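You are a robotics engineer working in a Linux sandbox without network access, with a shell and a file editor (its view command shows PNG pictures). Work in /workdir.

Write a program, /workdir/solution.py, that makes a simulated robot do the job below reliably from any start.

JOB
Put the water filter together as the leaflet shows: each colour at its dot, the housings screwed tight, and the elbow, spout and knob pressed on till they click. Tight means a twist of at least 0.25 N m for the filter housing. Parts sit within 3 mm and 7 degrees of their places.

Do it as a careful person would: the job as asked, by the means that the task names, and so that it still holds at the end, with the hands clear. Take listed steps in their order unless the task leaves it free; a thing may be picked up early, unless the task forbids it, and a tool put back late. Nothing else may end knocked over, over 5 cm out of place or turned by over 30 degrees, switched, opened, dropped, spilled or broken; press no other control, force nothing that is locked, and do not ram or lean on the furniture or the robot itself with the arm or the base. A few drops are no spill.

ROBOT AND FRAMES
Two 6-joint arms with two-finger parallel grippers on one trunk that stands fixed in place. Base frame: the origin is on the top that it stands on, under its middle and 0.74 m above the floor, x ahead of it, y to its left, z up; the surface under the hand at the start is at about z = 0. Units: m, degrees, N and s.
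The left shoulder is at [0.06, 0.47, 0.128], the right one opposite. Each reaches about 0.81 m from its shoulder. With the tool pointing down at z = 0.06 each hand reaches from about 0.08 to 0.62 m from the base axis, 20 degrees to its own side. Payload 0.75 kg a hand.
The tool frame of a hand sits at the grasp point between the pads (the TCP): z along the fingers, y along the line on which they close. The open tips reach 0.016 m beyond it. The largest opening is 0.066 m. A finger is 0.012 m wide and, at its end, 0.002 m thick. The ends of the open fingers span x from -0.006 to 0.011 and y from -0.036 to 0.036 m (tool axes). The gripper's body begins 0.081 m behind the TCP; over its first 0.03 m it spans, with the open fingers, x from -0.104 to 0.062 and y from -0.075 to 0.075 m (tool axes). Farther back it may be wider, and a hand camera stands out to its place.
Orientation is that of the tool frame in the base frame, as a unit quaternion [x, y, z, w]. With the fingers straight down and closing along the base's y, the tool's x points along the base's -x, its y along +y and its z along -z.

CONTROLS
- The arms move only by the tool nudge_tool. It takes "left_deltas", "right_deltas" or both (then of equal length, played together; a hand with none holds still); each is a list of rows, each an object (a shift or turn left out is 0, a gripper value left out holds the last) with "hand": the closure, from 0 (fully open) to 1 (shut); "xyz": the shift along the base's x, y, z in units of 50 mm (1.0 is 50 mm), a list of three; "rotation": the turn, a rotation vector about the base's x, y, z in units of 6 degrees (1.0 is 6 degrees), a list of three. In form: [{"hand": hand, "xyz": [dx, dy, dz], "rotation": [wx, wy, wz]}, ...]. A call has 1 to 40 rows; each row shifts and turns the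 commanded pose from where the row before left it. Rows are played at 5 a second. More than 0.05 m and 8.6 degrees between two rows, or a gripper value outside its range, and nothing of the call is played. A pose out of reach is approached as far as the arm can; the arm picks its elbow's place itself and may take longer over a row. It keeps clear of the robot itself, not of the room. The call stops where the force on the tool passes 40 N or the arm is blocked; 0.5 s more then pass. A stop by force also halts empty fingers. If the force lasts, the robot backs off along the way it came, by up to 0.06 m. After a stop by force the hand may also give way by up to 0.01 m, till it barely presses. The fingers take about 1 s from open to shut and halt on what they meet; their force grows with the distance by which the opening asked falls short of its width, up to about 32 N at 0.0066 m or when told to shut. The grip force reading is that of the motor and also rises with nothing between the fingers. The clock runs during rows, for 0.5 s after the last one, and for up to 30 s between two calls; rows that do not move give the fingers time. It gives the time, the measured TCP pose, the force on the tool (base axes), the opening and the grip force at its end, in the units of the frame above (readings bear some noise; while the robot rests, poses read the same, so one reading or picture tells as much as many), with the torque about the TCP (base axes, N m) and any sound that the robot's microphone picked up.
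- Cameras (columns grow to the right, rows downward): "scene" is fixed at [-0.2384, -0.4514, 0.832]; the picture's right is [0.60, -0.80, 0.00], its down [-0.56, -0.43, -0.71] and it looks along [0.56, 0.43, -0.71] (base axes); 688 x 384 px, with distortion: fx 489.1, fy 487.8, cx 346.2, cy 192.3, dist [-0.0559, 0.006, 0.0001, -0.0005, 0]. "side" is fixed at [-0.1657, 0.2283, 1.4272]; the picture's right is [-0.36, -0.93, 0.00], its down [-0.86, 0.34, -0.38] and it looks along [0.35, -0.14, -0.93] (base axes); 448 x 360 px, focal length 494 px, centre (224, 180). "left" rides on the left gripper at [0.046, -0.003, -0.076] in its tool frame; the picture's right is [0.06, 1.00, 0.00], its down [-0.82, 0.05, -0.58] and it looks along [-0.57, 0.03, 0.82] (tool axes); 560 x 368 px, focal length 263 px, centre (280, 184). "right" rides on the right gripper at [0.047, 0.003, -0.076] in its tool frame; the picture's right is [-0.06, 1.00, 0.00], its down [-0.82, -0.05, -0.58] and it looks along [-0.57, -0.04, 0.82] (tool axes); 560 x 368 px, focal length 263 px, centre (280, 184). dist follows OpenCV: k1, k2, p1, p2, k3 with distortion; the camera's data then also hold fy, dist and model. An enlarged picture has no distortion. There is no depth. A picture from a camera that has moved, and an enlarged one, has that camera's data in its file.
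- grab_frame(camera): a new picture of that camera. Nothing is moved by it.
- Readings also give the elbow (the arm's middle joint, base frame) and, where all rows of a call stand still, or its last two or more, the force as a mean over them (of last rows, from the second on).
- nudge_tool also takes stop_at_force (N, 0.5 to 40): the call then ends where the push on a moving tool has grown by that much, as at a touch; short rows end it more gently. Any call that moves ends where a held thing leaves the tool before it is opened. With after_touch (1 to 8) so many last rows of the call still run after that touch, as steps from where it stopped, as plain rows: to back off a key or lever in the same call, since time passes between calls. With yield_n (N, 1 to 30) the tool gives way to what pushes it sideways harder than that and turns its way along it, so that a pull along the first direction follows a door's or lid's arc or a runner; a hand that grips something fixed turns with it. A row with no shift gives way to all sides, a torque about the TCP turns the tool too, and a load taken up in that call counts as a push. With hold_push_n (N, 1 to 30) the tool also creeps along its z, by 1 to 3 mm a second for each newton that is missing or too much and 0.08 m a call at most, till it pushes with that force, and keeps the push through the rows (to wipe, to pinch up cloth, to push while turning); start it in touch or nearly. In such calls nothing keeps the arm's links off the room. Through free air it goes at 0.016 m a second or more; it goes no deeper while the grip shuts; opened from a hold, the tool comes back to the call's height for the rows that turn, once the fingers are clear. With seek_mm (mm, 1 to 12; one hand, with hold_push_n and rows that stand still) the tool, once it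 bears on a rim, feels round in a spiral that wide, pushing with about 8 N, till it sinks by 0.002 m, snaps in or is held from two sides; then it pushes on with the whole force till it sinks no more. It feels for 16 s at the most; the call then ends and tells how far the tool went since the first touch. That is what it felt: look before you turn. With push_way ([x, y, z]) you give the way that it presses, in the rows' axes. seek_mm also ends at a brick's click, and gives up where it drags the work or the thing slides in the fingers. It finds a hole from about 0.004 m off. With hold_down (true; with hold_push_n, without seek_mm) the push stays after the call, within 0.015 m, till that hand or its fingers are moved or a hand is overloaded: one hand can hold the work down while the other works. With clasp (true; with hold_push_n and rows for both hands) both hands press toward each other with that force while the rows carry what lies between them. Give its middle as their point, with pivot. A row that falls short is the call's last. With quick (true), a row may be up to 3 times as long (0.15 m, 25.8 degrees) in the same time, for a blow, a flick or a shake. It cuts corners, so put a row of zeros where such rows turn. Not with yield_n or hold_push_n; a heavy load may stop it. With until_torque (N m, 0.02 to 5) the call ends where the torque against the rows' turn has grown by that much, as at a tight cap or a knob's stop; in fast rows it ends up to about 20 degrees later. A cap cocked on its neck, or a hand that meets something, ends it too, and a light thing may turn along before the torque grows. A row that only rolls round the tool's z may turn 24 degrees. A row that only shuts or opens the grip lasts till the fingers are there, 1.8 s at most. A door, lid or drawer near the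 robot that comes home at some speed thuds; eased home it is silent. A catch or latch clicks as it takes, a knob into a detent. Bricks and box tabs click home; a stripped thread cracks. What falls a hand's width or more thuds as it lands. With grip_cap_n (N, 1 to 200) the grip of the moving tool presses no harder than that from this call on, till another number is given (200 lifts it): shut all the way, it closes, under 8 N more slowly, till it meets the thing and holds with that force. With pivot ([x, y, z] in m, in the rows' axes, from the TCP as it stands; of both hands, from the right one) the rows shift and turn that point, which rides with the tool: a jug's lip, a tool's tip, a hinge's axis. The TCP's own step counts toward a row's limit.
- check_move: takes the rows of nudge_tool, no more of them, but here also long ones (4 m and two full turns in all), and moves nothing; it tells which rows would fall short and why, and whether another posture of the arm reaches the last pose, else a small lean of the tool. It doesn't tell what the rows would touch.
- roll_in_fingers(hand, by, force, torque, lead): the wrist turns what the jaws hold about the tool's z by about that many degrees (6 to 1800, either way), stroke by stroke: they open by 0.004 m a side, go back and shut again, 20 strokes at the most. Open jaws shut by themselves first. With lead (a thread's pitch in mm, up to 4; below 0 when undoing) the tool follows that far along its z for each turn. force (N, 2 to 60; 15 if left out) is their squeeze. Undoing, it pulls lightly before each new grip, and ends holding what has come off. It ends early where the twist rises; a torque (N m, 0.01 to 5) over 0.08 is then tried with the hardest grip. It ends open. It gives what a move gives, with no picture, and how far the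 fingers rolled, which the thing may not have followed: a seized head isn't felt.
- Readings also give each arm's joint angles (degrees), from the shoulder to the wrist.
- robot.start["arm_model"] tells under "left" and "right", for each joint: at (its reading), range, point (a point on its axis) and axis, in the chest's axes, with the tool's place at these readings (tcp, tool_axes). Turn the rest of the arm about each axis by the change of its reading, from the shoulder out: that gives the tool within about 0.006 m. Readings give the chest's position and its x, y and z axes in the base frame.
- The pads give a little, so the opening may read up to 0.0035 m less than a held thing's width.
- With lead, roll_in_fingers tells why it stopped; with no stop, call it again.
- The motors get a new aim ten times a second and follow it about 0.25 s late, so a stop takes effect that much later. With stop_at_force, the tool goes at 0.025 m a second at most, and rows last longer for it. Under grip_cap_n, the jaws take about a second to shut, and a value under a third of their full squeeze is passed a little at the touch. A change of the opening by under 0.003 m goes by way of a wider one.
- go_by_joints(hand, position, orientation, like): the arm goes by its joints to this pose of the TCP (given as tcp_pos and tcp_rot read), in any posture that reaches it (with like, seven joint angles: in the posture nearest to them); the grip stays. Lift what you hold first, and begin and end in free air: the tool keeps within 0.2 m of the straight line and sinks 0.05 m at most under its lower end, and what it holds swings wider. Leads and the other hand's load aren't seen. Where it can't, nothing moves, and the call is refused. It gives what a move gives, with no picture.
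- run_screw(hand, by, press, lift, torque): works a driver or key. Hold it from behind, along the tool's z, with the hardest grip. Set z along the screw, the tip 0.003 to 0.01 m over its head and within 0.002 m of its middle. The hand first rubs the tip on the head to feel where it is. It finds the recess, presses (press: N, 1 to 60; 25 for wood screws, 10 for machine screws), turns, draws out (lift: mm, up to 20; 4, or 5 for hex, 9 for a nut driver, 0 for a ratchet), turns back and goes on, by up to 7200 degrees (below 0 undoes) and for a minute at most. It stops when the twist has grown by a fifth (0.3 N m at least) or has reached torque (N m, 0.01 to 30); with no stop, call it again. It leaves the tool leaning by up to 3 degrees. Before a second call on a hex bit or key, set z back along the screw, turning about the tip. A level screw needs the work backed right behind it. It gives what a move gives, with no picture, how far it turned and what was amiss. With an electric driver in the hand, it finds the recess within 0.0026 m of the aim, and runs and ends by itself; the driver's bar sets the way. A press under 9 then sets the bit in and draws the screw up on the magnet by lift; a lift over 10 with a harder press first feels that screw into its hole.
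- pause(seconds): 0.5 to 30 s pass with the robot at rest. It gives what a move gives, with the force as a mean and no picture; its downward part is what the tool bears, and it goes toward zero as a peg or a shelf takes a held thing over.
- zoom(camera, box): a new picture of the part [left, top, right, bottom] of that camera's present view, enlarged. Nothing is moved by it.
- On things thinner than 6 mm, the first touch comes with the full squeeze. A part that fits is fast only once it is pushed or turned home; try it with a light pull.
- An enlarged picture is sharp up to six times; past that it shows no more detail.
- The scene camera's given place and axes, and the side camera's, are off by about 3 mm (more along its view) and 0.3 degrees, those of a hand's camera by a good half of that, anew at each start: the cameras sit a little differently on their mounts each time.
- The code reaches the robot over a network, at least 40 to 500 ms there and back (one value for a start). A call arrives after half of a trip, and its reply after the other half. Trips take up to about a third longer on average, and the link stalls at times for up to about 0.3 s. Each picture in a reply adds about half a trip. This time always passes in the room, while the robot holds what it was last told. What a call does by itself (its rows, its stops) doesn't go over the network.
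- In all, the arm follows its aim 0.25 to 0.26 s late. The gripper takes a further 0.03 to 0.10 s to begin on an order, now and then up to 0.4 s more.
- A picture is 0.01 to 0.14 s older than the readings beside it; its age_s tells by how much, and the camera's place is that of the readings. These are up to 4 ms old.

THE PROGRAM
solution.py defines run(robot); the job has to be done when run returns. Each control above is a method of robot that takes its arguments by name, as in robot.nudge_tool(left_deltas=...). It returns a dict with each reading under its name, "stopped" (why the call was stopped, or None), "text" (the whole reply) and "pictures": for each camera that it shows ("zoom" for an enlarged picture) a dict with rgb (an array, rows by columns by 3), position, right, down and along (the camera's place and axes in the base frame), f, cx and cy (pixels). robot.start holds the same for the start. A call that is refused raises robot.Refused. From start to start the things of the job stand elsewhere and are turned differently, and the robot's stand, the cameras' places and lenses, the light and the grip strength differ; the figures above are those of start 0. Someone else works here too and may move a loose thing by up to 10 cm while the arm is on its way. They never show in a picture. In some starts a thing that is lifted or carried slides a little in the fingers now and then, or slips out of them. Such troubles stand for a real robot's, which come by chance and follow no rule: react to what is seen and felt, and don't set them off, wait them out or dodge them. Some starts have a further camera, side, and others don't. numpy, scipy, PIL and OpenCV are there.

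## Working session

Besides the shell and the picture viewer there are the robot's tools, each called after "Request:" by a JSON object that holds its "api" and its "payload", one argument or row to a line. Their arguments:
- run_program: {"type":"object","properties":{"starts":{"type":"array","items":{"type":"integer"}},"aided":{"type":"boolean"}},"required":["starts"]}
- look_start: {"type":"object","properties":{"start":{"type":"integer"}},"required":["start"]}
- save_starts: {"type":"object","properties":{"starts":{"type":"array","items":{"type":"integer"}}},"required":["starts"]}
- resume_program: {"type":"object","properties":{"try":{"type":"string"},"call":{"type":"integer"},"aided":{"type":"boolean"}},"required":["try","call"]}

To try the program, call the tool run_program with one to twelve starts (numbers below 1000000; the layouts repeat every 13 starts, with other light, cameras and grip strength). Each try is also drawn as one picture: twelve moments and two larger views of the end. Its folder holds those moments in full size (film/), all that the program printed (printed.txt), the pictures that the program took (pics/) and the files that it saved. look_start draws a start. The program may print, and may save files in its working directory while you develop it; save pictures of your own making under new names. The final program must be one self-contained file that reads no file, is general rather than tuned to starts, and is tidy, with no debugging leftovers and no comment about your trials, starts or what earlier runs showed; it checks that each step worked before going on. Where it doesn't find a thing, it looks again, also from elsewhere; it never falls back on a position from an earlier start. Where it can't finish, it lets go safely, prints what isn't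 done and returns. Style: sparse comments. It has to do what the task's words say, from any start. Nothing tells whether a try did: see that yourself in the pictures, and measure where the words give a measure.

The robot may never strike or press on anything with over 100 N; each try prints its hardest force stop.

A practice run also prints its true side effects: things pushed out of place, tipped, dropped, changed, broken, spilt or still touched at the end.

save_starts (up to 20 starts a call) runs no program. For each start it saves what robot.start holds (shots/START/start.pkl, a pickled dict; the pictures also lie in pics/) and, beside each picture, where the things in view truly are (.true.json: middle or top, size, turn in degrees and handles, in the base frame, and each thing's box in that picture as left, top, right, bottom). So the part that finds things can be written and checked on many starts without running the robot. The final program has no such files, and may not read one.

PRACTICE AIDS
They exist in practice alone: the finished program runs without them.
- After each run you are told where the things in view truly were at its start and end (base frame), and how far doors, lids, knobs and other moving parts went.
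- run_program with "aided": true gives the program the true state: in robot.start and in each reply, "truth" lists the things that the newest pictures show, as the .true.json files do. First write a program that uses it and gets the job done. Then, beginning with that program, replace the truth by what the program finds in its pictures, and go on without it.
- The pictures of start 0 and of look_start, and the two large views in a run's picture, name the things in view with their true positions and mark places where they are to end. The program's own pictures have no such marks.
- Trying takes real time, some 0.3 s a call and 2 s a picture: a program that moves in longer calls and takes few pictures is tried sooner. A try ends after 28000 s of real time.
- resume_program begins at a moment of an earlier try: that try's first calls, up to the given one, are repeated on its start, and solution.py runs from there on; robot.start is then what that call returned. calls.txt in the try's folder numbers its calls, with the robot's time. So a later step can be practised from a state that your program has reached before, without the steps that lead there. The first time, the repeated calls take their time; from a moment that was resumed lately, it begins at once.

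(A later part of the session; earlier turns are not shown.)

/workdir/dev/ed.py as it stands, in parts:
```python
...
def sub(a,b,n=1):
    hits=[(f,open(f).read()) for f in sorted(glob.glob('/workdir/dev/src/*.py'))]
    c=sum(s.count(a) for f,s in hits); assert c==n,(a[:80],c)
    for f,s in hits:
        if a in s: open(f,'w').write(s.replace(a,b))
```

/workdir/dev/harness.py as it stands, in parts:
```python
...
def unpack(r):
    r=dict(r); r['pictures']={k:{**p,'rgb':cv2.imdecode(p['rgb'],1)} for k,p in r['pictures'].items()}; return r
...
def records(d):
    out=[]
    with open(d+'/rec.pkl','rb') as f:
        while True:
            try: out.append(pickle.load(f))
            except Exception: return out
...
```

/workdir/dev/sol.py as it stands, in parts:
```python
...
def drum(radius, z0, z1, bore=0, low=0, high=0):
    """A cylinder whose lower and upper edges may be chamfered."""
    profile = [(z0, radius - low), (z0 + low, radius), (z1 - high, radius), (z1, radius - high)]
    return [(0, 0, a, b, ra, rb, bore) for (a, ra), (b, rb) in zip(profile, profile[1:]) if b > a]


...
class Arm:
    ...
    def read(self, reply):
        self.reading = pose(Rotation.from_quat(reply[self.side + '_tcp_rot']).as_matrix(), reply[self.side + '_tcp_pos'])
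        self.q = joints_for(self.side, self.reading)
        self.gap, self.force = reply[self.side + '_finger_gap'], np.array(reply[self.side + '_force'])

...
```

```bash
cd /workdir/dev; cat src/i_*.py src/j_*.py; cat harness.py; cat ../solution.py; cat build.sh ed.py rr.py
```

```text
# ---------------------------------------------------------------- choosing grips

# How far above its foot (mm) the fingers may take each part; the first is the best.
GRIP_HEIGHTS = {'seal': (0,), 'washer': (0,), 'cap': (6,), 'housing': (68, 78, 52), 'flow limiter': (13.5,), 'check valve': (13.5,),
                'elbow': (18, 26), 'spout': (26, 18), 'knob': (11,), 'sediment cartridge': (42, 52),
                'carbon cartridge': (42, 52), 'mineral cartridge': (42, 52)}
PITCHES = np.array([0, 8, 15, 22, 29, 36, 44, 52, 60, 68, -10, -20, -30, -40]) * DEG
TWISTS = np.arange(0, 360, 15) * DEG
FLIP = np.diag([1.0, -1, -1, 1])


def gripping(shape, pitch, height):
    """The tool's pose in the frame of a part that it holds; flat rings are taken with the tips at their foot."""
    R, lean = downward(0, pitch), np.sin(pitch)
    if height == 0:
        return pose(R, UP * (4.7 - 4 * abs(lean)) * abs(lean) * MM - R @ (TIP + [4 * MM * lean, 0, 0]))
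    return pose(R, UP * height * MM - R @ (TIP - UP * 3 * MM))


def aligned(shape, T, like):
    """The pose T, a round part's being twisted about its axis to be nearest to like."""
    M = T[:3, :3].T @ like[:3, :3]
    return T if len(shape.tube) else T @ pose(rot_z(np.arctan2(M[1, 0] - M[0, 1], M[0, 0] + M[1, 1])))


def flipped(shape, T):
    return T @ pose(None, UP * shape.height) @ FLIP


def two_ended(shape):
    return shape.cones[:, 6].min() > 0


def opening(shape):
    return min(2 * shape.radius + 0.014, OPEN)


def backed(T, distance):
    return moved(T, -distance * T[:3, 2])


def stand_off(part, tool):
    """How far back from a grip the fingers are clear of the part, and the camera sees it well."""
    points = apply(inv(tool) @ part.T, part.shape.hull)
    return max(TIP[2] - points[np.abs(points[:, 0]) < 0.03, 2].min() + 0.016, 0.04)


class Site:
    """A pose at which a part is taken or put down; it comes to or leaves it straight down or up, by rise."""

    def __init__(self, rig, part, T, rise=0.02):
        self.part, self.rise, self.costs = Thing(part.kind, T), rise, {}
        self.obstacles = Obstacles(rig.board, rig.things(rig.board, part))

    def cost(self, arm, grip, twists):
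        """The cost of the best way for the hand to be here with that grip, and the tool's pose for it."""
        key = arm.side, grip.tobytes(), tuple(twists)
        if key not in self.costs:
            options, best = [], (np.inf, None)
            for twist in twists:
                T = self.part.T @ pose(rot_z(twist)) @ grip
                q = arm.solve(T, exact=False) if T[2, 2] < -0.3 else None
                if q is not None:
                    near = np.minimum(q - JOINT_LOW, JOINT_HIGH - q)
                    skew = abs(T[2, 1]) if self.part.axis[2] < 0.99 else 0
                    options.append((0.6 * np.exp(-near / (8 * DEG)).sum() + 0.04 * (q[3] ** 2 + q[5] ** 2) + 8 * skew ** 2, T))
            for cost, T in sorted(options, key=lambda o: o[0]):
                if cost >= best[0]:
                    break
                best = min(best, (cost + self.crowding(arm, T), T), key=lambda o: o[0])
            self.costs[key] = best
        return self.costs[key]

    def crowding(self, arm, T):
        back, worst = stand_off(self.part, T), 0
        poses = [moved(T, UP * 3 * MM), backed(T, back), moved(T, UP * self.rise), backed(T, back / 2), backed(T, back / 5)]
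        path = [arm.solve(p, exact=False) for p in poses]
        if any(q is None or np.abs(q - path[0]).max() > 60 * DEG for q in path):
            return np.inf
        for i, q in enumerate(path):
            balls = arm.balls(q, opening(self.part.shape))
            room = self.obstacles.clearance(balls)
            fingers, body = room[-len(FINGER_BALLS):], room[:-len(FINGER_BALLS)].min()
            if i == 0:
                lifted = self.obstacles.clearance(balls[-len(FINGER_BALLS):] + [0, 0, 4 * MM, 0])
                fingers = np.where(lifted - fingers > 3.9 * MM, fingers + 4 * MM * (fingers > 2.3 * MM), fingers)
            if fingers.min() < 1.5 * MM or body < 3 * MM or arm.folded(balls) < 0.005:
                return np.inf
            worst = max(worst, 2 * np.exp(-fingers.min() / (2 * MM)) + 2 * np.exp(-body / (6 * MM)))
        return worst


def grips_for(part):
    """Grips as (cost, the tool's pose in the part's frame, the twists that are left free)."""
    shape, grips = part.shape, []
    for (i, height), pitch in itertools.product(enumerate(GRIP_HEIGHTS[part.kind]), PITCHES):
        cost, grip = 0.15 * i + (pitch / (35 * DEG)) ** 2 * (1 if pitch > 0 else 1.5), gripping(shape, pitch, height)
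        hand = np.vstack([HAND_BALLS, finger_balls(2 * shape.radius + 0.004)])
        for twist in TWISTS if len(shape.tube) else (0,):
            T = pose(rot_z(twist)) @ grip
            balls = placed(T, hand)
            tube = (norm(balls[:, None, :3] - shape.tube[:, :3], axis=2) - balls[:, 3:] - shape.tube[:, 3]).min(initial=1)
            beside, above = norm(balls[:, :2], axis=1) - shape.radius, balls[:, 2] - shape.height
            if tube > 4 * MM and (np.maximum(beside, above) - balls[:, 3]).min() > 0:
                grips.append((cost + np.exp(-tube / (4 * MM)), T, (0,) if len(shape.tube) else TWISTS))
    return grips


class Move:
    """One grip that carries a part from a site to another."""

    def __init__(self, cost=np.inf, arm=None, start=None, take=None, end=None, put=None):
        self.cost, self.arm, self.start, self.take, self.end, self.put = cost, arm, start, take, end, put


def best_move(arms, grips, starts, end, weight=1.0):
    best = Move()
    for (cost, grip, twists), arm, start in itertools.product(sorted(grips, key=lambda g: g[0]), arms, starts):
        if weight * cost < best.cost:
            first, take = start.cost(arm, grip, twists)
            if weight * cost + first < best.cost:
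                second, put = end.cost(arm, grip, TWISTS if end.rise < 0.0205 else twists)
                if weight * cost + first + second < best.cost:
                    best = Move(weight * cost + first + second, arm, start, take, end, put)
    return best


def spare_spots(rig, part, places, count):
    """Level spots with free room, within easy reach of the arms nearest to the places."""
    grid = np.mgrid[0.08:0.52:0.02, -0.42:0.43:0.02, 0:0:1j].reshape(3, -1).T
    levels = ground(rig.board, grid[:, None] + (part.shape.radius + 0.012) * circle(8))
    grid[:, 2] = levels[:, 0]
    grid = grid[np.ptp(levels, axis=1) == 0]
    room = free_room(grid, rig.things(part), rig.board) - part.shape.radius
    shoulders = [min(SHOULDER.values(), key=lambda s: norm(s - p)) for p in places]
    cost = sum(np.maximum(np.abs(norm((grid - s)[:, :2], axis=1) - 0.39) - 0.09, 0) for s in shoulders)
    cost += 1.5 * np.maximum(0.07 - room, 0) + 0.03 * norm(grid - places[0], axis=1)
    cost[room < 0.018] = np.inf
    spots = []
    while len(spots) < count and cost.min() < np.inf:
        spots.append(grid[cost.argmin()])
        cost[norm(grid - spots[-1], axis=1) < 0.05] = np.inf
    return spots


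def plan(rig, part, seat, rise):
    """The next move that brings the part toward its seat: straight there, or by way of a spare spot."""
    shape, arms, grips = part.shape, list(rig.arms.values()), grips_for(part)
    poses = [part.T, flipped(shape, part.T)] if two_ended(shape) else [part.T]
    starts = [Site(rig, part, T) for T in poses if T[2, 2] > -0.5]
    end = Site(rig, part, seat, max(rise, 0.021))
    best = best_move(arms, grips, starts, end)
    total = best.cost
    if total > 1.6:
        for spot in spare_spots(rig, part, (part.centre, seat[:3, 3]), 7):
            middle = Site(rig, part, pose(None, spot))
            first = best_move(arms, grips, starts, middle, 0.2)
            if first.cost + 1 < total:
                turned = first.put @ inv(first.take) @ first.start.part.T
                cost = first.cost + 1 + best_move(arms, grips, [Site(rig, part, turned)], end).cost
                if cost < total:
                    best, total = first, cost
    best.final, best.cost = best.end is end, total
    return best


# ---------------------------------------------------------------- the job

def seat(kind, x, y, z, rise, yaw=0):
    """A place on the base (mm, degrees), and how far above it the part is clear of what it goes onto."""
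    return kind, pose(rot_z(yaw * DEG), np.array([x, y, z]) * MM), rise * MM


CARTRIDGES = {-85: 'sediment cartridge', 0: 'carbon cartridge', 85: 'mineral cartridge'}
STEPS = [[seat('seal', x, 31, 27, 35) for x in CARTRIDGES],
         [seat('washer', x, 31, 39.5, 22.5) for x in CARTRIDGES],
         [seat(kind, x, 31, 45.5, 16.5) for x, kind in CARTRIDGES.items()],
         [seat('cap', x, 31, 101.5, 6) for x in CARTRIDGES],
         [seat('housing', x, 31, 32, 82) for x in (0, -85, 85)],
         [seat('flow limiter', -100, -42, 32.5, 10), seat('check valve', 100, -42, 32.5, 10)],
         [seat('elbow', -100, -42, 27, 24, 180), seat('spout', 100, -42, 27, 24)],
         [seat('knob', 0, -42, 27, 13)]]


class Handling(Survey):
    def close_up(self, arm, part):
        """A picture from the hand and an enlargement of the part in it."""
        wide = self.picture(arm.side)
        return wide, self.enlarged(wide, part.centre, 0.008 + 1.1 * part.shape.reach)

    def sight_part(self, arm, part, reach):
        """Refines a loose part's pose from where the hand is."""
        wide, close = self.close_up(arm, part)
        before, others = part.T, self.things(part)
        edges = Edges(wide, part, others)
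        if reach > 0.005 and len(edges) > 12:
            spot = wide.project(part.centre)[0] + edges.best_shift(reach)[0]
            part.T = moved(part.T, wide.on_level(spot, part.centre[2]) - part.centre)
        tilt = 0.02 if part.axis[2] > 0.998 else 0.1
        spread, anchor = [0.008, 0.008, 0.002, tilt, tilt, 0.2], part.T
        fit(part, [wide], others, 0.005, spread, anchor)
        fit(part, [close], others, 0.002, spread, anchor)
        part.T = aligned(part.shape, part.T, before)
        self.note('sight', part.kind, part.score, (part.T[:3, 3] - before[:3, 3]) * 1e3, 'z', part.T[2, 3] * 1e3, 'tilt', angle_between(part.axis, UP) / DEG, view=close, thing=part) #D
        if part.score < 0.8 * part.shape.least:
            part.T = before
            raise Trouble(f'the {part.kind} is not where it was')

    def sight_held(self, arm, view):
        """Measures how the part sits in the fingers."""
        part, tool = arm.held, self.calibration.tool(arm.side, view.q)
        part.T = anchor = tool @ arm.grasp
        axes = np.c_[unit(np.cross(tool[:3, 1], part.axis)), tool[:3, 1], part.axis]
        spread = [0.004, 0.001, 0.004, 1.5 * DEG, 8 * DEG, 8 * DEG]
        for reach in (0.004, 0.0015):
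            fit(part, [view], self.things(part), reach, spread, anchor, axes)
        self.note('held', part.kind, part.score, axes.T @ (part.centre - apply(anchor, part.shape.middle)) * 1e3, axes.T @ rot_vector(part.T[:3, :3] @ anchor[:3, :3].T) / DEG, view=view, thing=part) #D
        arm.grasp = inv(tool) @ part.T

    def local_base(self, view):
        """The base's pose as this one picture shows it, so that the arm's own errors cancel."""
        self.sight_base(view, 0.005)
        base = self.base.at(self.base.T)
        fit(base, [view], self.things(self.base), 0.003, np.r_[[0.002] * 3, [0.2 * DEG] * 2, 0.4 * DEG])
        self.note('base', base.score, self.calibration.surprise, (base.T[:3, 3] - self.base.T[:3, 3]) * 1e3, self.calibration.x[44:47], view=view, thing=base) #D
        return base

    def pick(self, arm, part, take):
        grip = inv(part.T) @ take
        back = stand_off(part, take)
        self.park(self.other(arm))
        arm.grip(opening(part.shape))
        self.travel(arm, arm.solve(backed(take, back)))
        self.sight_part(arm, part, 0.015)
        near = max(stand_off(part, part.T @ grip) - 0.03, 0.012)
        arm.line(backed(part.T @ grip, near))
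        self.sight_part(arm, part, 0.003)
        take = part.T @ grip
        flat = part.shape.height < 0.007
        goal = moved(take, UP * 4 * MM * flat)
        arm.line(goal, 0.008)
        miss = arm.settle(goal, across=1 * MM)
        if flat:
            arm.line(moved(take, -UP * 1.5 * MM), 0.003)
        before = (arm.T[:3, 3] - take[:3, 3]) * 1e3 #D
        arm.grip(0)
        self.note('grip', miss * 1e3, before, (arm.T[:3, 3] - take[:3, 3]) * 1e3, 'gap', arm.gap * 1e3) #D
        arm.grasp = inv(arm.T) @ part.T
        arm.grasp[1, 3] -= apply(arm.grasp, (0, 0, inv(arm.grasp)[2, 3]))[1]
        arm.held = part
        arm.line(moved(arm.T, UP * 0.02), 0.008)
        if arm.gap < 2 * part.shape.radius - 0.005:
            raise Trouble(f'the {part.kind} is not in the fingers')

    def carrying(self, arm, T):
        """The tool's pose that has the held part at T."""
        return aligned(arm.held.shape, T, arm.T @ arm.grasp) @ inv(arm.grasp)

    def bring(self, arm, T, rise):
        """Carries the held part to above T, and measures how it sits in the fingers."""
        self.travel(arm, arm.solve(moved(T @ inv(arm.grasp), UP * rise)))
        wide, close = self.close_up(arm, arm.held)
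        self.sight_held(arm, close)
        return wide

    def let_go(self, arm):
        part = arm.held
        arm.grip(opening(part.shape))
        arm.held = None
        arm.line(backed(arm.T, stand_off(part, arm.T)), 0.01)

    def insert(self, arm, T, rise):
        """Lowers the held part onto its seat T."""
        part = arm.held
        foot = apply(arm.grasp, (0, 0, 0))
        for height in [rise + 2 * MM]:
            goal = self.carrying(arm, moved(T, UP * height))
            arm.line(goal, 0.006)
            miss = arm.settle(goal, foot)
        first = arm.T @ arm.grasp #D
        arm.line(self.carrying(arm, moved(T, -UP * 1 * MM)), 0.003)
        self.note('insert', miss * 1e3, 'tilt', angle_between(first[:3, 2], T[:3, 2]) / DEG, 'end', (part.T[:3, 3] - T[:3, 3]) * 1e3, angle_between(part.axis, T[:3, 2]) / DEG, arm.force) #D

    def seated(self, arm, part, place):
        """How far the part is from its place on the base: along its axis, sideways, and in tilt."""
        wide, close = self.close_up(arm, part)
        base = self.local_base(wide)
        close.refresh()
        anchor = base.T @ place
        part.T = anchor
        for reach in (0.004, 0.0015):
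            fit(part, [close], [base] + self.things(part, self.base), reach, [0.001, 0.001, 0.005, 0.1, 0.1, 0.2], anchor)
        off = log_pose(inv(anchor) @ part.T)
        self.note('seated', part.kind, part.score, off[:3] * 1e3, off[3:] / DEG, view=close, thing=part) #D
        return off


class Job(Handling):
    def install(self, arm, part, place, rise, end):
        wide = self.bring(arm, end, rise + 0.008)
        self.insert(arm, self.local_base(wide).T @ place, rise)
        self.let_go(arm)
        self.seated(arm, part, place)

    def recover(self, arm, part):
        """Lets go safely, and finds the part again."""
        if arm.held and arm.gap > 2 * part.shape.radius - 0.005:
            raise RuntimeError('still held')
        arm.held = None
        arm.grip(OPEN)
        self.parts.remove(part)
        self.search(part.centre)

    def set_down(self, arm, T):
        self.bring(arm, T, 0.02)
        self.insert(arm, T, 0.002)
        self.let_go(arm)

    def fill(self, kind, place, rise):
        """Puts a part of that kind in its place on the base."""
        for attempt in range(8):
            moves = [(plan(self, t, self.base.T @ place, rise + 0.008), t) for t in self.parts if t.kind == kind]
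            move, part = min(moves, key=lambda m: m[0].cost)
            if move.arm is None:
                raise Trouble(f'no grip on the {kind} is within reach')
            self.note('PLAN', kind, place[:2, 3] * 1e3, move.arm.side, move.final, move.cost, angle_between(move.take[:3, 2], -UP) / DEG, angle_between(move.put[:3, 2], -UP) / DEG) #D
            part.T = move.start.part.T
            end = move.put @ inv(move.take) @ part.T
            try:
                self.pick(move.arm, part, move.take)
                if not move.final:
                    self.set_down(move.arm, end)
                    continue
                self.install(move.arm, part, place, rise, end)
            except Trouble as trouble:
                self.note('TROUBLE', trouble) #D
                self.recover(move.arm, part)
                continue
            self.parts.remove(part)
            self.done.append(kind)
            self.base.shape = self.base.shape.joined(part.shape, place)
            return
"""dev only: records the robot's replies, logs to out.txt"""
import sys, pickle, time, contextlib, traceback, copy, numpy as np, cv2
np.set_printoptions(suppress=True,linewidth=220,precision=3)
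class Refused(Exception): pass
def pack(r):
    r=dict(r); r['pictures']={k:{**p,'rgb':cv2.imencode('.png',np.asarray(p['rgb']),[cv2.IMWRITE_PNG_COMPRESSION,1])[1]} for k,p in (r.get('pictures') or {}).items()}; return r
def unpack(r):
    r=dict(r); r['pictures']={k:{**p,'rgb':cv2.imdecode(p['rgb'],1)} for k,p in r['pictures'].items()}; return r
class Rec:
    def __init__(s,robot):
        s.robot=robot; s.start=robot.start; s.Refused=robot.Refused; s.n=0; s.f=open('rec.pkl','wb'); pickle.dump(('start',{},pack(robot.start)),s.f); s.last=robot.start; s.clock=0
    def note(s,*words,view=None,thing=None):
        tag=''
        if view is not None:
            import ds,os
            s.k=s.__dict__.get('k',0)+1; tag=f'[{s.k}]'; os.makedirs('fits',exist_ok=True)
            cv2.imwrite(f'fits/{s.k:03d}_{words[0]}.jpg',ds.show(view,[thing] if thing else []),[cv2.IMWRITE_JPEG_QUALITY,92])
        f=lambda w:np.array2string(w.astype(float),precision=1 if np.abs(w).max()>1.6 or len(w)!=3 or w[0]<.2 else 3,separator=',').replace(' ','') if isinstance(w,np.ndarray) else f'{w:.2f}' if isinstance(w,(float,np.floating)) else w
        print(f'{s.n}@{s.clock:.0f}{tag}',*map(f,words))
    def __getattr__(s,name):
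        if name.startswith('__'): raise AttributeError(name)
        def call(**k):
            r=getattr(s.robot,name)(**k); s.n+=1; s.last=r; s.clock=r.get('clock',s.clock); pickle.dump((name,k,pack(r)),s.f); s.f.flush(); return r
        return call
def records(d):
    out=[]
    with open(d+'/rec.pkl','rb') as f:
        while True:
            try: out.append(pickle.load(f))
            except Exception: return out
def save(obj,name,rig):
    r=rig.robot; rig.robot=None
    try: pickle.dump(obj,open(name,'wb'))
    finally: rig.robot=r
def logged(main):
    def run(robot):
        t=time.process_time()
        with open('out.txt','w',buffering=1) as f, contextlib.redirect_stdout(f):
            try: res=main(Rec(robot))
            except Exception: res=traceback.format_exc()[-600:]; print(traceback.format_exc())
        print(res,'cpu',round(time.process_time()-t))
    return run

def checkpoint(rig,name):
    for t in rig.things(): t.edges=[]
    save((rig,rig.robot.n),name+'.ck',rig); print('checkpoint',name,rig.robot.n)
def restore(path,robot):
    rig,n=pickle.load(open('/workdir/runs/'+path+'.ck','rb')); rig.robot=robot; robot.n=n
    return rig
import sys; sys.path.insert(0,'/workdir/dev')
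from sol import *
import harness
@harness.logged
def run(robot):
    rig=harness.restore('011_start1/survey',robot); rig.__class__=Job; rig.done=[]; P=harness.unpack(harness.records('/workdir/runs/011_start1')[0][2])['pictures']; rig.fixed={n:View(P[n],n,rig.calibration) for n in rig.fixed}
    for k,step in enumerate(STEPS[:4]):
        for s in step: rig.fill(*s)
        harness.checkpoint(rig,f'step{k}')
    return robot.clock
#!/bin/bash
cat /workdir/dev/src/[a-z]_*.py > /workdir/dev/sol.py
grep -v '#D$' /workdir/dev/sol.py > /workdir/dev/release.py
import glob
def sub(a,b,n=1):
    hits=[(f,open(f).read()) for f in sorted(glob.glob('/workdir/dev/src/*.py'))]
    c=sum(s.count(a) for f,s in hits); assert c==n,(a[:80],c)
    for f,s in hits:
        if a in s: open(f,'w').write(s.replace(a,b))
import sys,harness,numpy as np
R=harness.records('/workdir/runs/'+sys.argv[1]); side=sys.argv[4] if len(sys.argv)>4 else 'left'
for i in range(int(sys.argv[2]),min(int(sys.argv[3])+1,len(R))):
    name,k,r=R[i]
    if name in('zoom','grab_frame'): continue
    rows=k.get(side+'_deltas',[]); s=np.sum([x.get('xyz',[0,0,0]) for x in rows],0)*50 if rows else ''
    print(i,name,len(rows),s,{a:b for a,b in k.items() if 'deltas' not in a},[x['hand'] for x in rows if 'hand' in x][:1],r['clock'],r[side+'_tcp_pos'],r[side+'_force'],r[side+'_wrist_torque'],r[side+'_finger_gap'],r[side+'_grip_force'],r['stopped'],{a:b for a,b in r.items() if not a.startswith(('left','right','chest')) and a not in('pictures','text','clock','stopped')})
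```

```bash
cd /workdir; tail -22 runs/014_start1/out.txt | cut -c1-220; ls runs/014_start1/fits | tail -12; cat dev/dims.py | head -60; cat dev/ds.py | head -70; cat dev/mont.py
```

```text
    arm.line(goal, 0.006)
    ~~~~~~~~^^^^^^^^^^^^^
  File "/workdir/dev/sol.py", line 811, in line
    raise Trouble(f'the {self.side} arm cannot reach')
sol.Trouble: the left arm cannot reach

During handling of the above exception, another exception occurred:

Traceback (most recent call last):
  File "/workdir/dev/harness.py", line 39, in run
    try: res=main(Rec(robot))
             ~~~~^^^^^^^^^^^^
  File "solution.py", line 8, in run
    for s in step: rig.fill(*s)
                   ~~~~~~~~^^^^
  File "/workdir/dev/sol.py", line 1704, in fill
    self.recover(move.arm, part)
    ~~~~~~~~~~~~^^^^^^^^^^^^^^^^
  File "/workdir/dev/sol.py", line 1675, in recover
    raise RuntimeError('still held')
RuntimeError: still held

018_base.jpg
019_seated.jpg
020_sight.jpg
021_sight.jpg
022_held.jpg
023_base.jpg
024_base.jpg
025_seated.jpg
026_sight.jpg
027_sight.jpg
028_held.jpg
029_base.jpg
from ds import *
import sys
rig,views,shots=pickle.load(open('/workdir/runs/010_start1/state.pkl','rb'))
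for t in rig.things(): t.shape=Thing(t.kind,t.T).shape
def lathe(profile,bore=0):
    return [(0,0,z0,z1,r0,r1,bore) for (z0,r0),(z1,r1) in zip(profile,profile[1:]) if z1>z0]
def neck(r,top,R,end,z0):
    arc=np.linspace(0,np.pi,26)
    return ([(0,0,z,r) for z in np.linspace(z0+3,top-R,24)[:-1]]+[(R-R*np.cos(a),0,top-R+R*np.sin(a),r) for a in arc]+[(2*R,0,z,r) for z in np.linspace(top-R,end,4)[1:]])
def drum(r,h,b,c,c2=None): return lathe([(0,r-c),(c,r),(h-(c2 or c),r),(h,r-(c2 or c))],b)
M={
 'seal':(lambda r,b,c:Shape(drum(r,5,b,c),colour=BLACK),[27.5,23,.8],(.264,.21,.012),0,['seal']),
 'washer':(lambda r,b,c:Shape(drum(r,6,b,c),colour=RED),[15,6.4,.8],(.4187,.292,.012),0,['washer']),
 'mineral':(lambda r,b,c:Shape(drum(r,62,b,c),colour=BLUE),[18,6.5,1],(.1736,.212,0),0,['mineral cartridge']),
 'sediment':(lambda r,b,c:Shape(drum(r,62,b,c),colour=WHITE),[18,6.5,1],(.505,.306,.012),0,['sediment cartridge']),
 'cap':(lambda r,c:Shape(drum(r,12,0,c),colour=YELLOW),[22,1],(.123,-.1595,0),0,['cap']),
 'valve':(lambda r,b,c:Shape(drum(r,18,b,c),colour=ORANGE),[7,2.5,.7],(.2354,-.237,.012),0,['check valve']),
 'knob':(lambda r,h,c,d:Shape(drum(r,h,0,c,d),colour=BLACK),[14,20,.6,2],(.2586,-.019,.012),0,['knob']),
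 'housing':(lambda r0,z0,r1,z1,r2,c:Shape(lathe([(0,r0-.8),(.8,r0),(z0,r0)])+[(0,0,z0,z1,r1,r1,0,ANY)]+lathe([(z1,r2),(89-c,r2),(89,r2-c)]),colour=NAVY),[27,12,27,70,27,2],(.451,-.175,.012),0,['housing']),
 'elbow':(lambda r,h,c,d,z,l,t:Shape(drum(r,h,0,c,d),tube=[(x,0,z,t) for x in np.linspace(r+2,l-3,9)],colour=WHITE),[16.5,37,.8,2.2,32,38,4.8],(.2825,-.1275,.012),169*DEG,['elbow']),
 'spout':(lambda r,h,c,d,t,top,R,end:Shape(drum(r,h,0,c,d),tube=neck(t,top,R,end,h)),[16.5,39,.8,3,4,111,24.8,76],(.3052,-.3129,.012),-100*DEG,['spout','spoutfoot']),
}
def go(name):
    make,p,at,yaw,keys=M[name]; p=np.array(p,float)
    vs=[v for k in keys for v in shots[k]]
    for v in vs: v.refresh()
    others=rig.things()
    t=Thing('knob',pose(rot_z(yaw),at)); t.shape=make(*p); out=[]
    for v in vs:
        sh=Edges(v,t,others).best_shift(.006)[0]; v.centre=v.centre+sh; out.append(sh/Edges(v,t,others).scale*1e3)
    for it in range(10):
        t.shape=make(*p); reach=.002 if it<4 else .0008
        A=[];b=[];n=len(p); t.edges=[Edges(v,t,others) for v in vs]
        for k,e in enumerate(t.edges):
            e.search(t.T,np.zeros(2),max(3,reach*e.scale)); e.blur=max(1,.45*MM*e.scale)
            o=apply(inv(t.T),e.view.origin); P=t.shape.outline(o)[0]
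            idx=norm(P[None]-e.points[:,None],axis=2).argmin(1)
            miss,J=e.linearise(t.T,t.shape.middle); D=np.zeros((len(e),n+1+3*len(t.edges))); e.miss=miss
            for i in range(n):
                Q=make(*(p+1e-4*(np.arange(n)==i))).outline(o)[0]
                if Q.shape==P.shape:
                    d=(Q-P)[idx]/1e-4; d[norm(d,axis=1)>.01]=0
                    D[:,i]=(J[:,:3]*d).sum(1)
            D[:,n]=J[:,5]*DEG; D[:,n+1+3*k:n+3+3*k]=e.normal*e.scale*MM
            w=np.sqrt(e.weight)/(1+(miss/(max(.4*reach,.0005)*e.scale))**2)/(e.scale*MM)/.4
            A.append(D*w[:,None]); b.append(miss*w)
        A=np.vstack(A); b=np.concatenate(b); pr=np.r_[np.full(n,1/1.),np.full(A.shape[1]-n,1/2)]
        x=np.linalg.solve(A.T@A+np.diag(pr**2),A.T@b); p=p+x[:n]; p=np.maximum(p,.2); t.T=t.T@pose(rot_z(x[n]*DEG))
        for k,e in enumerate(t.edges): e.view.centre=e.view.centre+x[n+1+3*k:n+3+3*k]*e.scale*MM
    print(name,p.round(2),round(heading(t.T[:3,0])/DEG),[float(round((e.weight*np.exp(-.5*(e.miss/e.blur)**2)).mean(),2)) for e in t.edges],np.round(out,1).tolist())
    return [show(v,[t]) for v in vs]
if __name__=='__main__':
    ims=[]
    for n in sys.argv[1].split(','): ims+=go(n)
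    mont(ims[-24:],4,470)
from sol import *
import pickle, glob, json, time
from mont import mont
np.set_printoptions(suppress=True,linewidth=220,precision=3)
def dataset(s):
    rig,views=pickle.load(open(glob.glob(f'/workdir/runs/00[89]_start{s}/state.pkl')[0],'rb'))
    for t in rig.things(): t.shape=Thing(t.kind,t.T).shape
    for v in views: v.refresh()
    return rig,views
def truth(s):
    out={}
    for f in glob.glob(f'/workdir/shots/{s%13}/pics/*.true.json'):
        for t in json.load(open(f))['things']: out[tuple(t['centre'])]=t
    return list(out.values())
def show(v,things=(),k=1,box=None):
    im=np.clip(v.rgb*v.gain,0,255).astype(np.uint8)[:,:,::-1].copy()
    x0=y0=0
    if box is not None:
        x0,y0,x1,y1=[int(b) for b in box]; im=cv2.copyMakeBorder(im,400,400,400,400,cv2.BORDER_CONSTANT)[y0+400:y1+400,x0+400:x1+400]
    im=cv2.resize(im,None,fx=k,fy=k,interpolation=cv2.INTER_CUBIC)
    for t in things:
        for e in getattr(t,'edges',[]):
            if e.view is v:
                for u,w,m in zip(e.uv,e.weight,e.miss):
                    cv2.circle(im,tuple(((u-[x0,y0]+.5)*k-.5).round().astype(int).tolist()),1,(0,255,0) if w>.4 and abs(m)<e.blur*1.3 else (0,255,255) if w>0 and abs(m)<e.blur*1.3 else (0,0,255),-1)
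    return im
def crop(v,t,size=200,dots=True,grow=1.5):
    uv,z=v.project(t.centre); r=grow*t.shape.reach*v.f/z
    r=min(r,380); uv=np.clip(uv,0,v.size)
    return cv2.resize(show(v,[t] if dots else [],size/(2*r),(uv[0]-r,uv[1]-r,uv[0]+r,uv[1]+r)),(size,size))
import sys,cv2,numpy as np,os
def mont(files,cols=3,w=None,out='/workdir/pics/t.png',labels=None):
    ims=[cv2.imread(f) if isinstance(f,str) else f for f in files]
    w=w or ims[0].shape[1]; h=int(ims[0].shape[0]*w/ims[0].shape[1]); o=[]
    for k,(f,i) in enumerate(zip(files,ims)):
        s=min(w/i.shape[1],h/i.shape[0]); i=cv2.resize(i,None,fx=s,fy=s,interpolation=cv2.INTER_AREA if s<1 else cv2.INTER_CUBIC)[:h,:w]
        c=np.zeros((h,w,3),np.uint8); c[:i.shape[0],:i.shape[1]]=i
        t=labels[k] if labels else (os.path.basename(f)[:-4] if isinstance(f,str) else '')
        cv2.putText(c,t,(3,13),0,0.45,(0,0,0),3); cv2.putText(c,t,(3,13),0,0.45,(0,255,255),1); o.append(c)
    while len(o)%cols: o.append(o[0]*0)
    cv2.imwrite(out,np.vstack([np.hstack(o[i:i+cols]) for i in range(0,len(o),cols)]))
if __name__=='__main__': mont(sys.argv[3:],int(sys.argv[1]),int(sys.argv[2]))
```

```bash
cd /workdir; grep -v Traceback runs/014_start1/out.txt | head -44 | cut -c1-170 | tail -24; cd runs/014_start1/fits; python3 /workdir/dev/mont.py 3 560 020_sight.jpg 021_sight.jpg 022_held.jpg 025_seated.jpg 027_sight.jpg 028_held.jpg
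```

```text
146@134 TROUBLE the seal is not where it was
156@151 found seal 0.93 [125.2,76.3,-0.3] 0.39
156@151 PLAN seal [85.,31.] right True 0.36 7.67 8.00
160@157[14] sight seal 0.60 [0.862,-0.103,-0.183] z -0.44 tilt 0.43
163@158[15] sight seal 0.57 [-0.1,0.1,0.1] z -0.34 tilt 0.70
172@167 grip [0.674,-0.833,-0.875] [-1.6,1.8,-0.4] [-2.5,0.2,-1.3] gap 53.70
176@172[16] held seal 0.59 [0.214,-0.097,0.031] [-0.2,-0.3,-0.]
176@172[17] base 0.55 9.36 [0.624,-0.21,0.409] [0.406,0.016,-1.576]
182@180 insert [0.247,0.186,-0.376] tilt 0.66 end [-1.,-0.1,-0.3] 0.56 [0.4,2.4,10.4]
186@182[18] base 0.58 3.41 [0.205,-0.013,0.019] [0.406,0.016,-1.576]
186@182[19] seated seal 0.66 [-0.7,-0.4,-0.2] [0.427,0.297,0.053]
checkpoint step0 186
186@182 PLAN washer [-85.,31.] left True 0.13 0.10 0.00
191@189[20] sight washer 0.31 [-0.2,-0.2,-0.6] z 11.46 tilt 1.01
194@191[21] sight washer 0.33 [0.,0.2,-0.5] z 10.95 tilt 1.41
203@198 grip [0.3,0.4,4.] [-0.7,-0.8,0.5] [-0.5,-0.7,0.9] gap 28.50
207@202[22] held washer 0.38 [0.278,0.027,0.423] [-0.2,-3.,-0.2]
207@202[23] base 0.56 1.26 [0.222,0.156,0.081] [0.406,0.016,-1.576]
215@210 insert [-0.5,0.4,-0.8] tilt 0.45 end [0.309,-0.457,-0.004] 0.42 [1.,-1.2,4.4]
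219@213[24] base 0.53 3.76 [0.279,-0.078,0.362] [0.406,0.016,-1.576]
219@213[25] seated washer 0.35 [0.,0.,-0.7] [1.083,-0.656,0.04]
219@213 PLAN washer [0.,31.] left True 0.27 8.03 8.00
223@216[26] sight washer 0.39 [-0.1,0.5,-0.6] z 11.70 tilt 0.59
226@217[27] sight washer 0.39 [0.1,0.1,-0.2] z 11.55 tilt 0.48
```

View /workdir/pics/t.png

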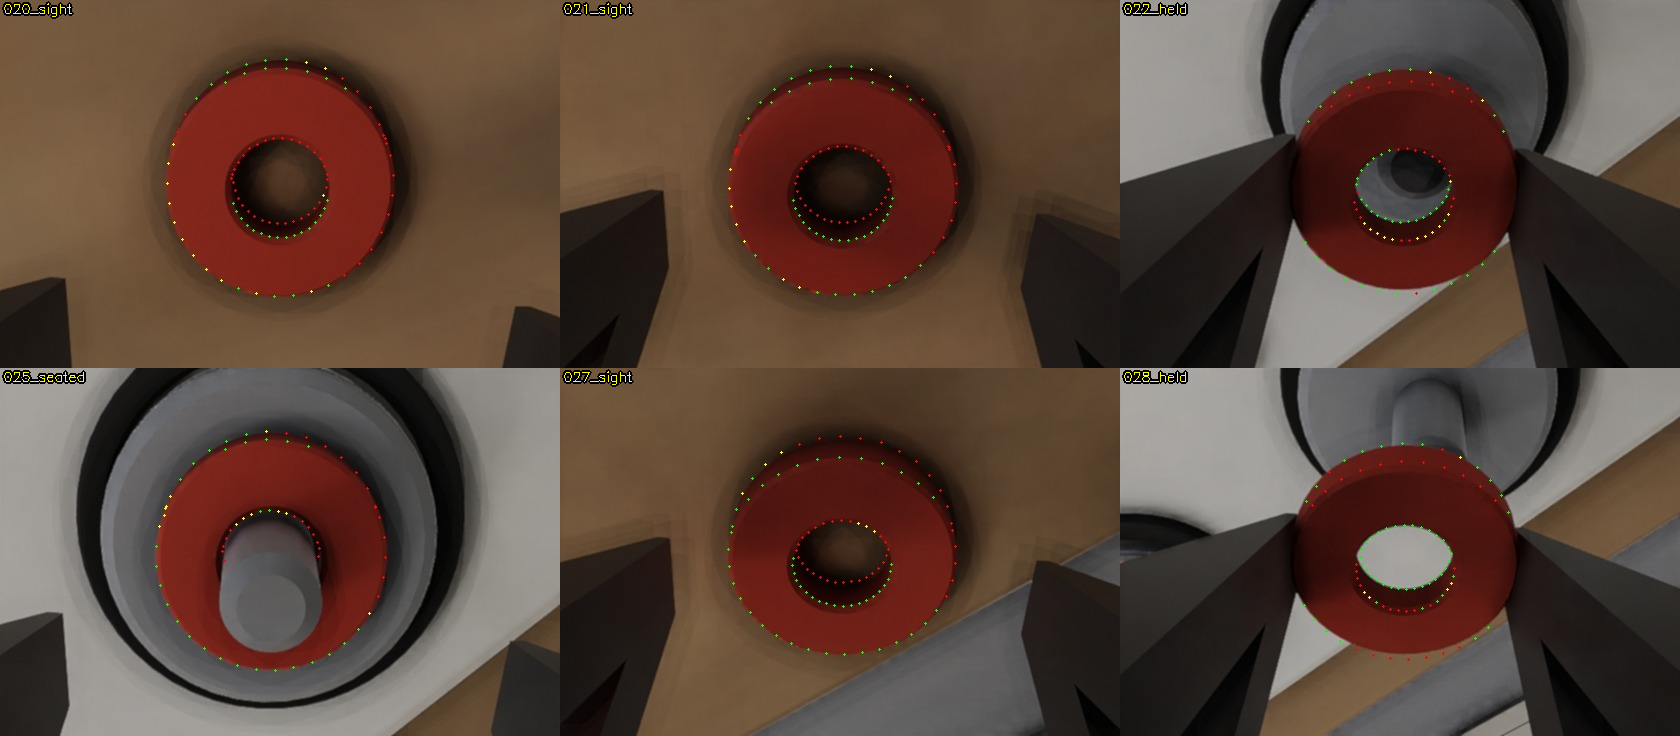

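```bash
cd /workdir/dev; cat >> harness.py <<'EOF'

class Replay:
    """plays recorded replies back; pictures are matched in order"""
    Refused=Refused
    def __init__(s,run):
        s.R=records('/workdir/runs/'+run); s.start=unpack(s.R[0][2]); s.i=0
    def __getattr__(s,name):
        if name.startswith('__'): raise AttributeError(name)
        def call(**k):
            if name in('zoom','grab_frame'):
                s.i+=1
                while s.i<len(s.R) and s.R[s.i][0]!=name: s.i+=1
                if s.i>=len(s.R): raise SystemExit
            elif s.i+1>=len(s.R): raise SystemExit
            elif s.R[s.i+1][0]==name: s.i+=1
            return unpack(s.R[s.i][2])
        return call
EOF
cat > replay.py <<'EOF'
import sys,os,importlib.util,harness
run=sys.argv[1]; script=sys.argv[2] if len(sys.argv)>2 else '/workdir/solution.py'
os.makedirs('/tmp/replay',exist_ok=True); os.system('rm -rf /tmp/replay/*'); os.chdir('/tmp/replay')
spec=importlib.util.spec_from_file_location('s',script); m=importlib.util.module_from_spec(spec); spec.loader.exec_module(m)
m.run(harness.Replay(run))
EOF
python3 - <<'EOF'
from ed import sub
sub('''    """A cylinder whose lower and upper edges may be chamfered."""
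    profile = [(z0, radius - low), (z0 + low, radius), (z1 - high, radius), (z1, radius - high)]
    return [(0, 0, a, b, ra, rb, bore) for (a, ra), (b, rb) in zip(profile, profile[1:]) if b > a]''',
'''    """A cylinder whose lower and upper edges may be chamfered, as are then those of its bore."""
    profile = [(z0, radius - low), (z0 + low, radius), (z1 - high, radius), (z1, radius - high)]
    return [(0, 0, a, b, ra, rb, bore and bore + abs(ra - rb)) for (a, ra), (b, rb) in zip(profile, profile[1:]) if b > a]''')
sub("drum(27.5, 0, 5, 23.3, 0.9, 0.9)","drum(27.5, 0, 5, 23.1, 0.9, 0.9)")
sub("drum(14.9, 0, 5.8, 6.5)","drum(15, 0, 6, 6.4, 1, 1)")
EOF
./build.sh; python3 replay.py 014_start1; grep -E "sight|held|seated" /tmp/replay/out.txt | cut -c1-120; cd /tmp/replay/fits;  python3 /workdir/dev/mont.py 3 560 016_held.jpg 021_sight.jpg 022_held.jpg 025_seated.jpg 027_sight.jpg 028_held.jpg
```

```text
each')
sol.Trouble: the left arm cannot reach

During handling of the above exception, another exception occurred:

Traceback (most recent call last):
  File "/workdir/dev/harness.py", line 39, in run
    try: res=main(Rec(robot))
             ~~~~^^^^^^^^^^^^
  File "/workdir/solution.py", line 8, in run
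    for s in step: rig.fill(*s)
                   ~~~~~~~~^^^^
  File "/workdir/dev/sol.py", line 1704, in fill
    self.recover(move.arm, part)
    ~~~~~~~~~~~~^^^^^^^^^^^^^^^^
  File "/workdir/dev/sol.py", line 1675, in recover
    raise RuntimeError('still held')
RuntimeError: still held
 cpu 4
91@79[1] sight seal 0.51 [1.032,1.558,-0.05] z 12.00 tilt 0.46
94@80[2] sight seal 0.52 [-0.1,0.1,0.2] z 12.18 tilt 0.67
101@88[3] held seal 0.73 [-0.2,-0.,-0.1] [-0.6,-0.3,-0.1]
113@99[6] seated seal 0.65 [-0.1,-0.1,-1.] [-0.1,-0.6,-0.]
117@102[7] sight seal 0.53 [0.2,0.6,0.1] z 12.04 tilt 0.56
120@104[8] sight seal 0.54 [-0.,0.3,0.] z 12.09 tilt 0.54
129@113[9] held seal 0.75 [-0.6,-0.1,0.2] [-0.8,-0.3,-0.1]
141@125[12] seated seal 0.60 [-0.1,0.4,0.1] [0.1,-0.9,4.]
146@134[13] sight seal 0.01 [-4.5,-6.8,-0.] z 0.20 tilt 0.34
160@157[14] sight seal 0.73 [0.928,0.199,-0.149] z -0.44 tilt 0.52
163@158[15] sight seal 0.65 [0.2,0.1,0.6] z 0.17 tilt 0.63
176@172[16] held seal 0.67 [0.462,-0.152,-0.347] [-0.4,-0.1,-0.2]
186@182[19] seated seal 0.66 [-0.8,-0.4,-0.1] [0.443,0.095,0.055]
191@189[20] sight washer 0.30 [-0.2,-0.2,-0.6] z 11.45 tilt 0.99
194@191[21] sight washer 0.33 [0.,0.2,-0.5] z 10.95 tilt 1.39
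207@202[22] held washer 0.39 [0.314,0.03,0.326] [-0.2,-3.3,-0.3]
219@213[25] seated washer 0.29 [-0.1,-0.1,-0.4] [0.69,0.209,-0.137]
223@216[26] sight washer 0.39 [-0.1,0.5,-0.6] z 11.69 tilt 0.59
226@217[27] sight washer 0.39 [0.1,0.1,-0.2] z 11.53 tilt 0.48
234@225[28] held washer 0.44 [0.736,0.169,-0.33] [0.2,-4.9,0.4]
    raise RuntimeError('still held')
RuntimeError: still held
```

View /workdir/pics/t.png

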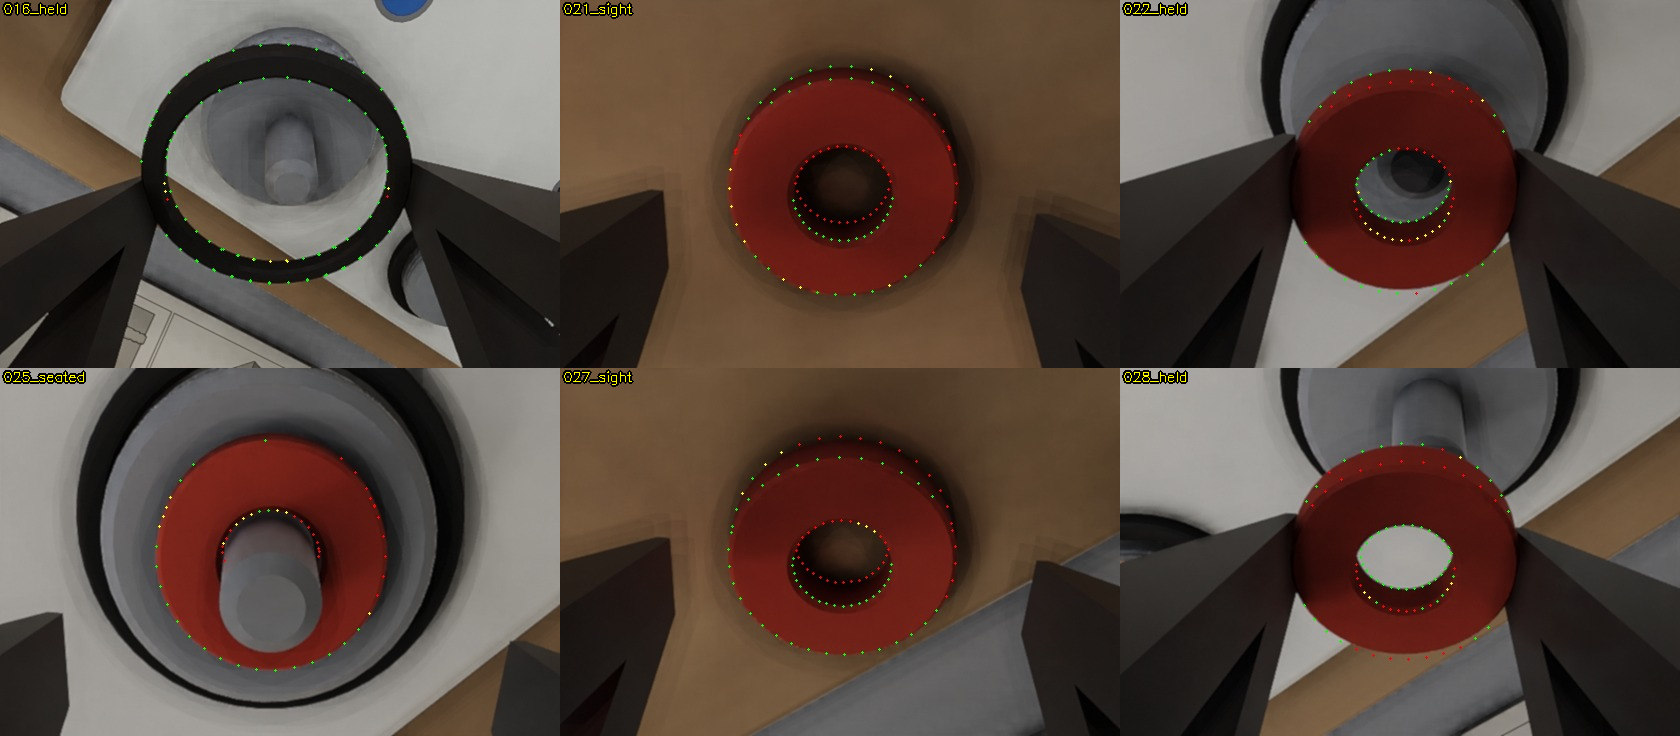

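```bash
cd /workdir/dev; python3 - <<'EOF'
s=open('harness.py').read()
s=s.replace("rig.robot=robot; robot.n=n\n","""rig.robot=robot; robot.n=n
    import sol
    for t in rig.parts: t.shape=sol.SHAPES[t.kind]
""")
open('harness.py','w').write(s)
EOF
python3 replay.py 014_start1 >/dev/null; grep -E "(sight|held|seated) washer" /tmp/replay/out.txt | cut -c1-120; cd /tmp/replay/fits;  python3 /workdir/dev/mont.py 3 420 022_held.jpg 027_sight.jpg 028_held.jpg
```

```text
[ WARN:0@0.007] global loadsave.cpp:275 findDecoder imread_('022_held.jpg'): can't open/read file: check file path/integrity
[ WARN:0@0.007] global loadsave.cpp:275 findDecoder imread_('027_sight.jpg'): can't open/read file: check file path/integrity
[ WARN:0@0.007] global loadsave.cpp:275 findDecoder imread_('028_held.jpg'): can't open/read file: check file path/integrity
Traceback (most recent call last):
  File "/workdir/dev/mont.py", line 12, in <module>
    if __name__=='__main__': mont(sys.argv[3:],int(sys.argv[1]),int(sys.argv[2]))
                             ~~~~^^^^^^^^^^^^^^^^^^^^^^^^^^^^^^^^^^^^^^^^^^^^^^^^
  File "/workdir/dev/mont.py", line 4, in mont
    w=w or ims[0].shape[1]; h=int(ims[0].shape[0]*w/ims[0].shape[1]); o=[]
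                                  ^^^^^^^^^^^^
AttributeError: 'NoneType' object has no attribute 'shape'
```

View /workdir/pics/t.png

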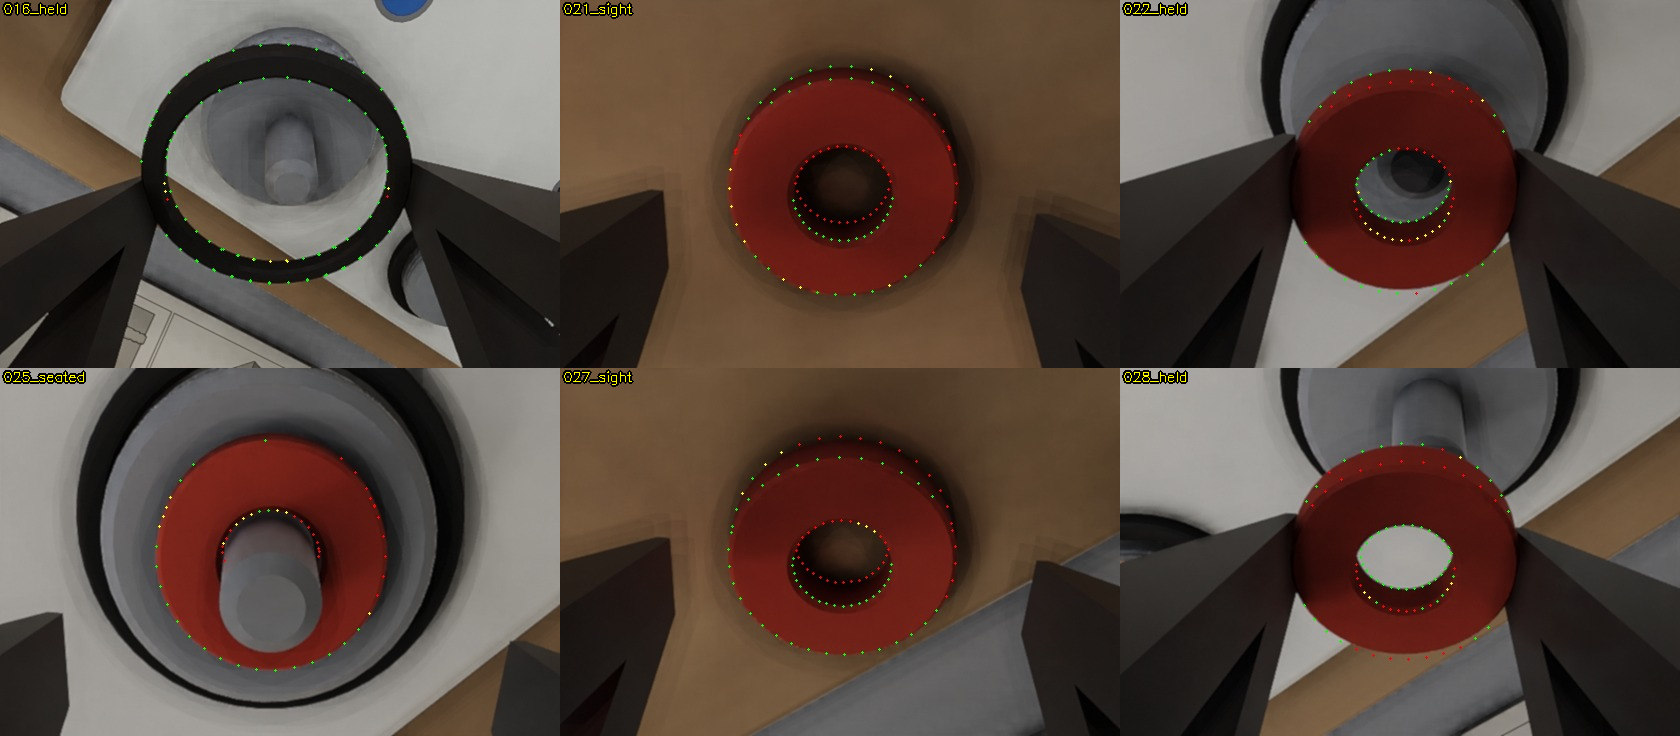

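```bash
cd /workdir/dev; tail -12 /tmp/replay/out.txt | cut -c1-150; head -8 /tmp/replay/out.txt | cut -c1-150
```

```text
    try: res=main(Rec(robot))
             ~~~~^^^^^^^^^^^^
  File "/workdir/solution.py", line 8, in run
    for s in step: rig.fill(*s)
                   ~~~~~~~~^^^^
  File "/workdir/dev/sol.py", line 1704, in fill
    self.recover(move.arm, part)
    ~~~~~~~~~~~~^^^^^^^^^^^^^^^^
  File "/workdir/dev/sol.py", line 1675, in recover
    raise RuntimeError('still held')
RuntimeError: still held

87@0 PLAN seal [-85.,31.] left True 0.14 0.42 0.00
91@79[1] sight seal 0.57 [1.,1.7,0.1] z 12.14 tilt 0.12
94@80[2] sight seal 0.53 [-0.1,0.1,0.1] z 12.25 tilt 0.28
97@84 grip [-0.6,-0.6,0.3] [-0.1,0.5,-1.1] [-2.9,-1.7,-1.4] gap 53.80
101@88[3] held seal 0.81 [-0.1,0.1,-0.2] [0.1,-0.2,0.]
101@88[4] base 0.49 1.31 [0.222,0.169,0.262] [0.406,0.016,-1.576]
109@97 insert [-0.1,0.1,4.2] tilt 1.17 end [-0.4,-0.2,-0.5] 0.34 [2.4,-0.6,5.4]
113@99[5] base 0.49 2.85 [0.389,0.149,0.374] [0.406,0.016,-1.577]
```

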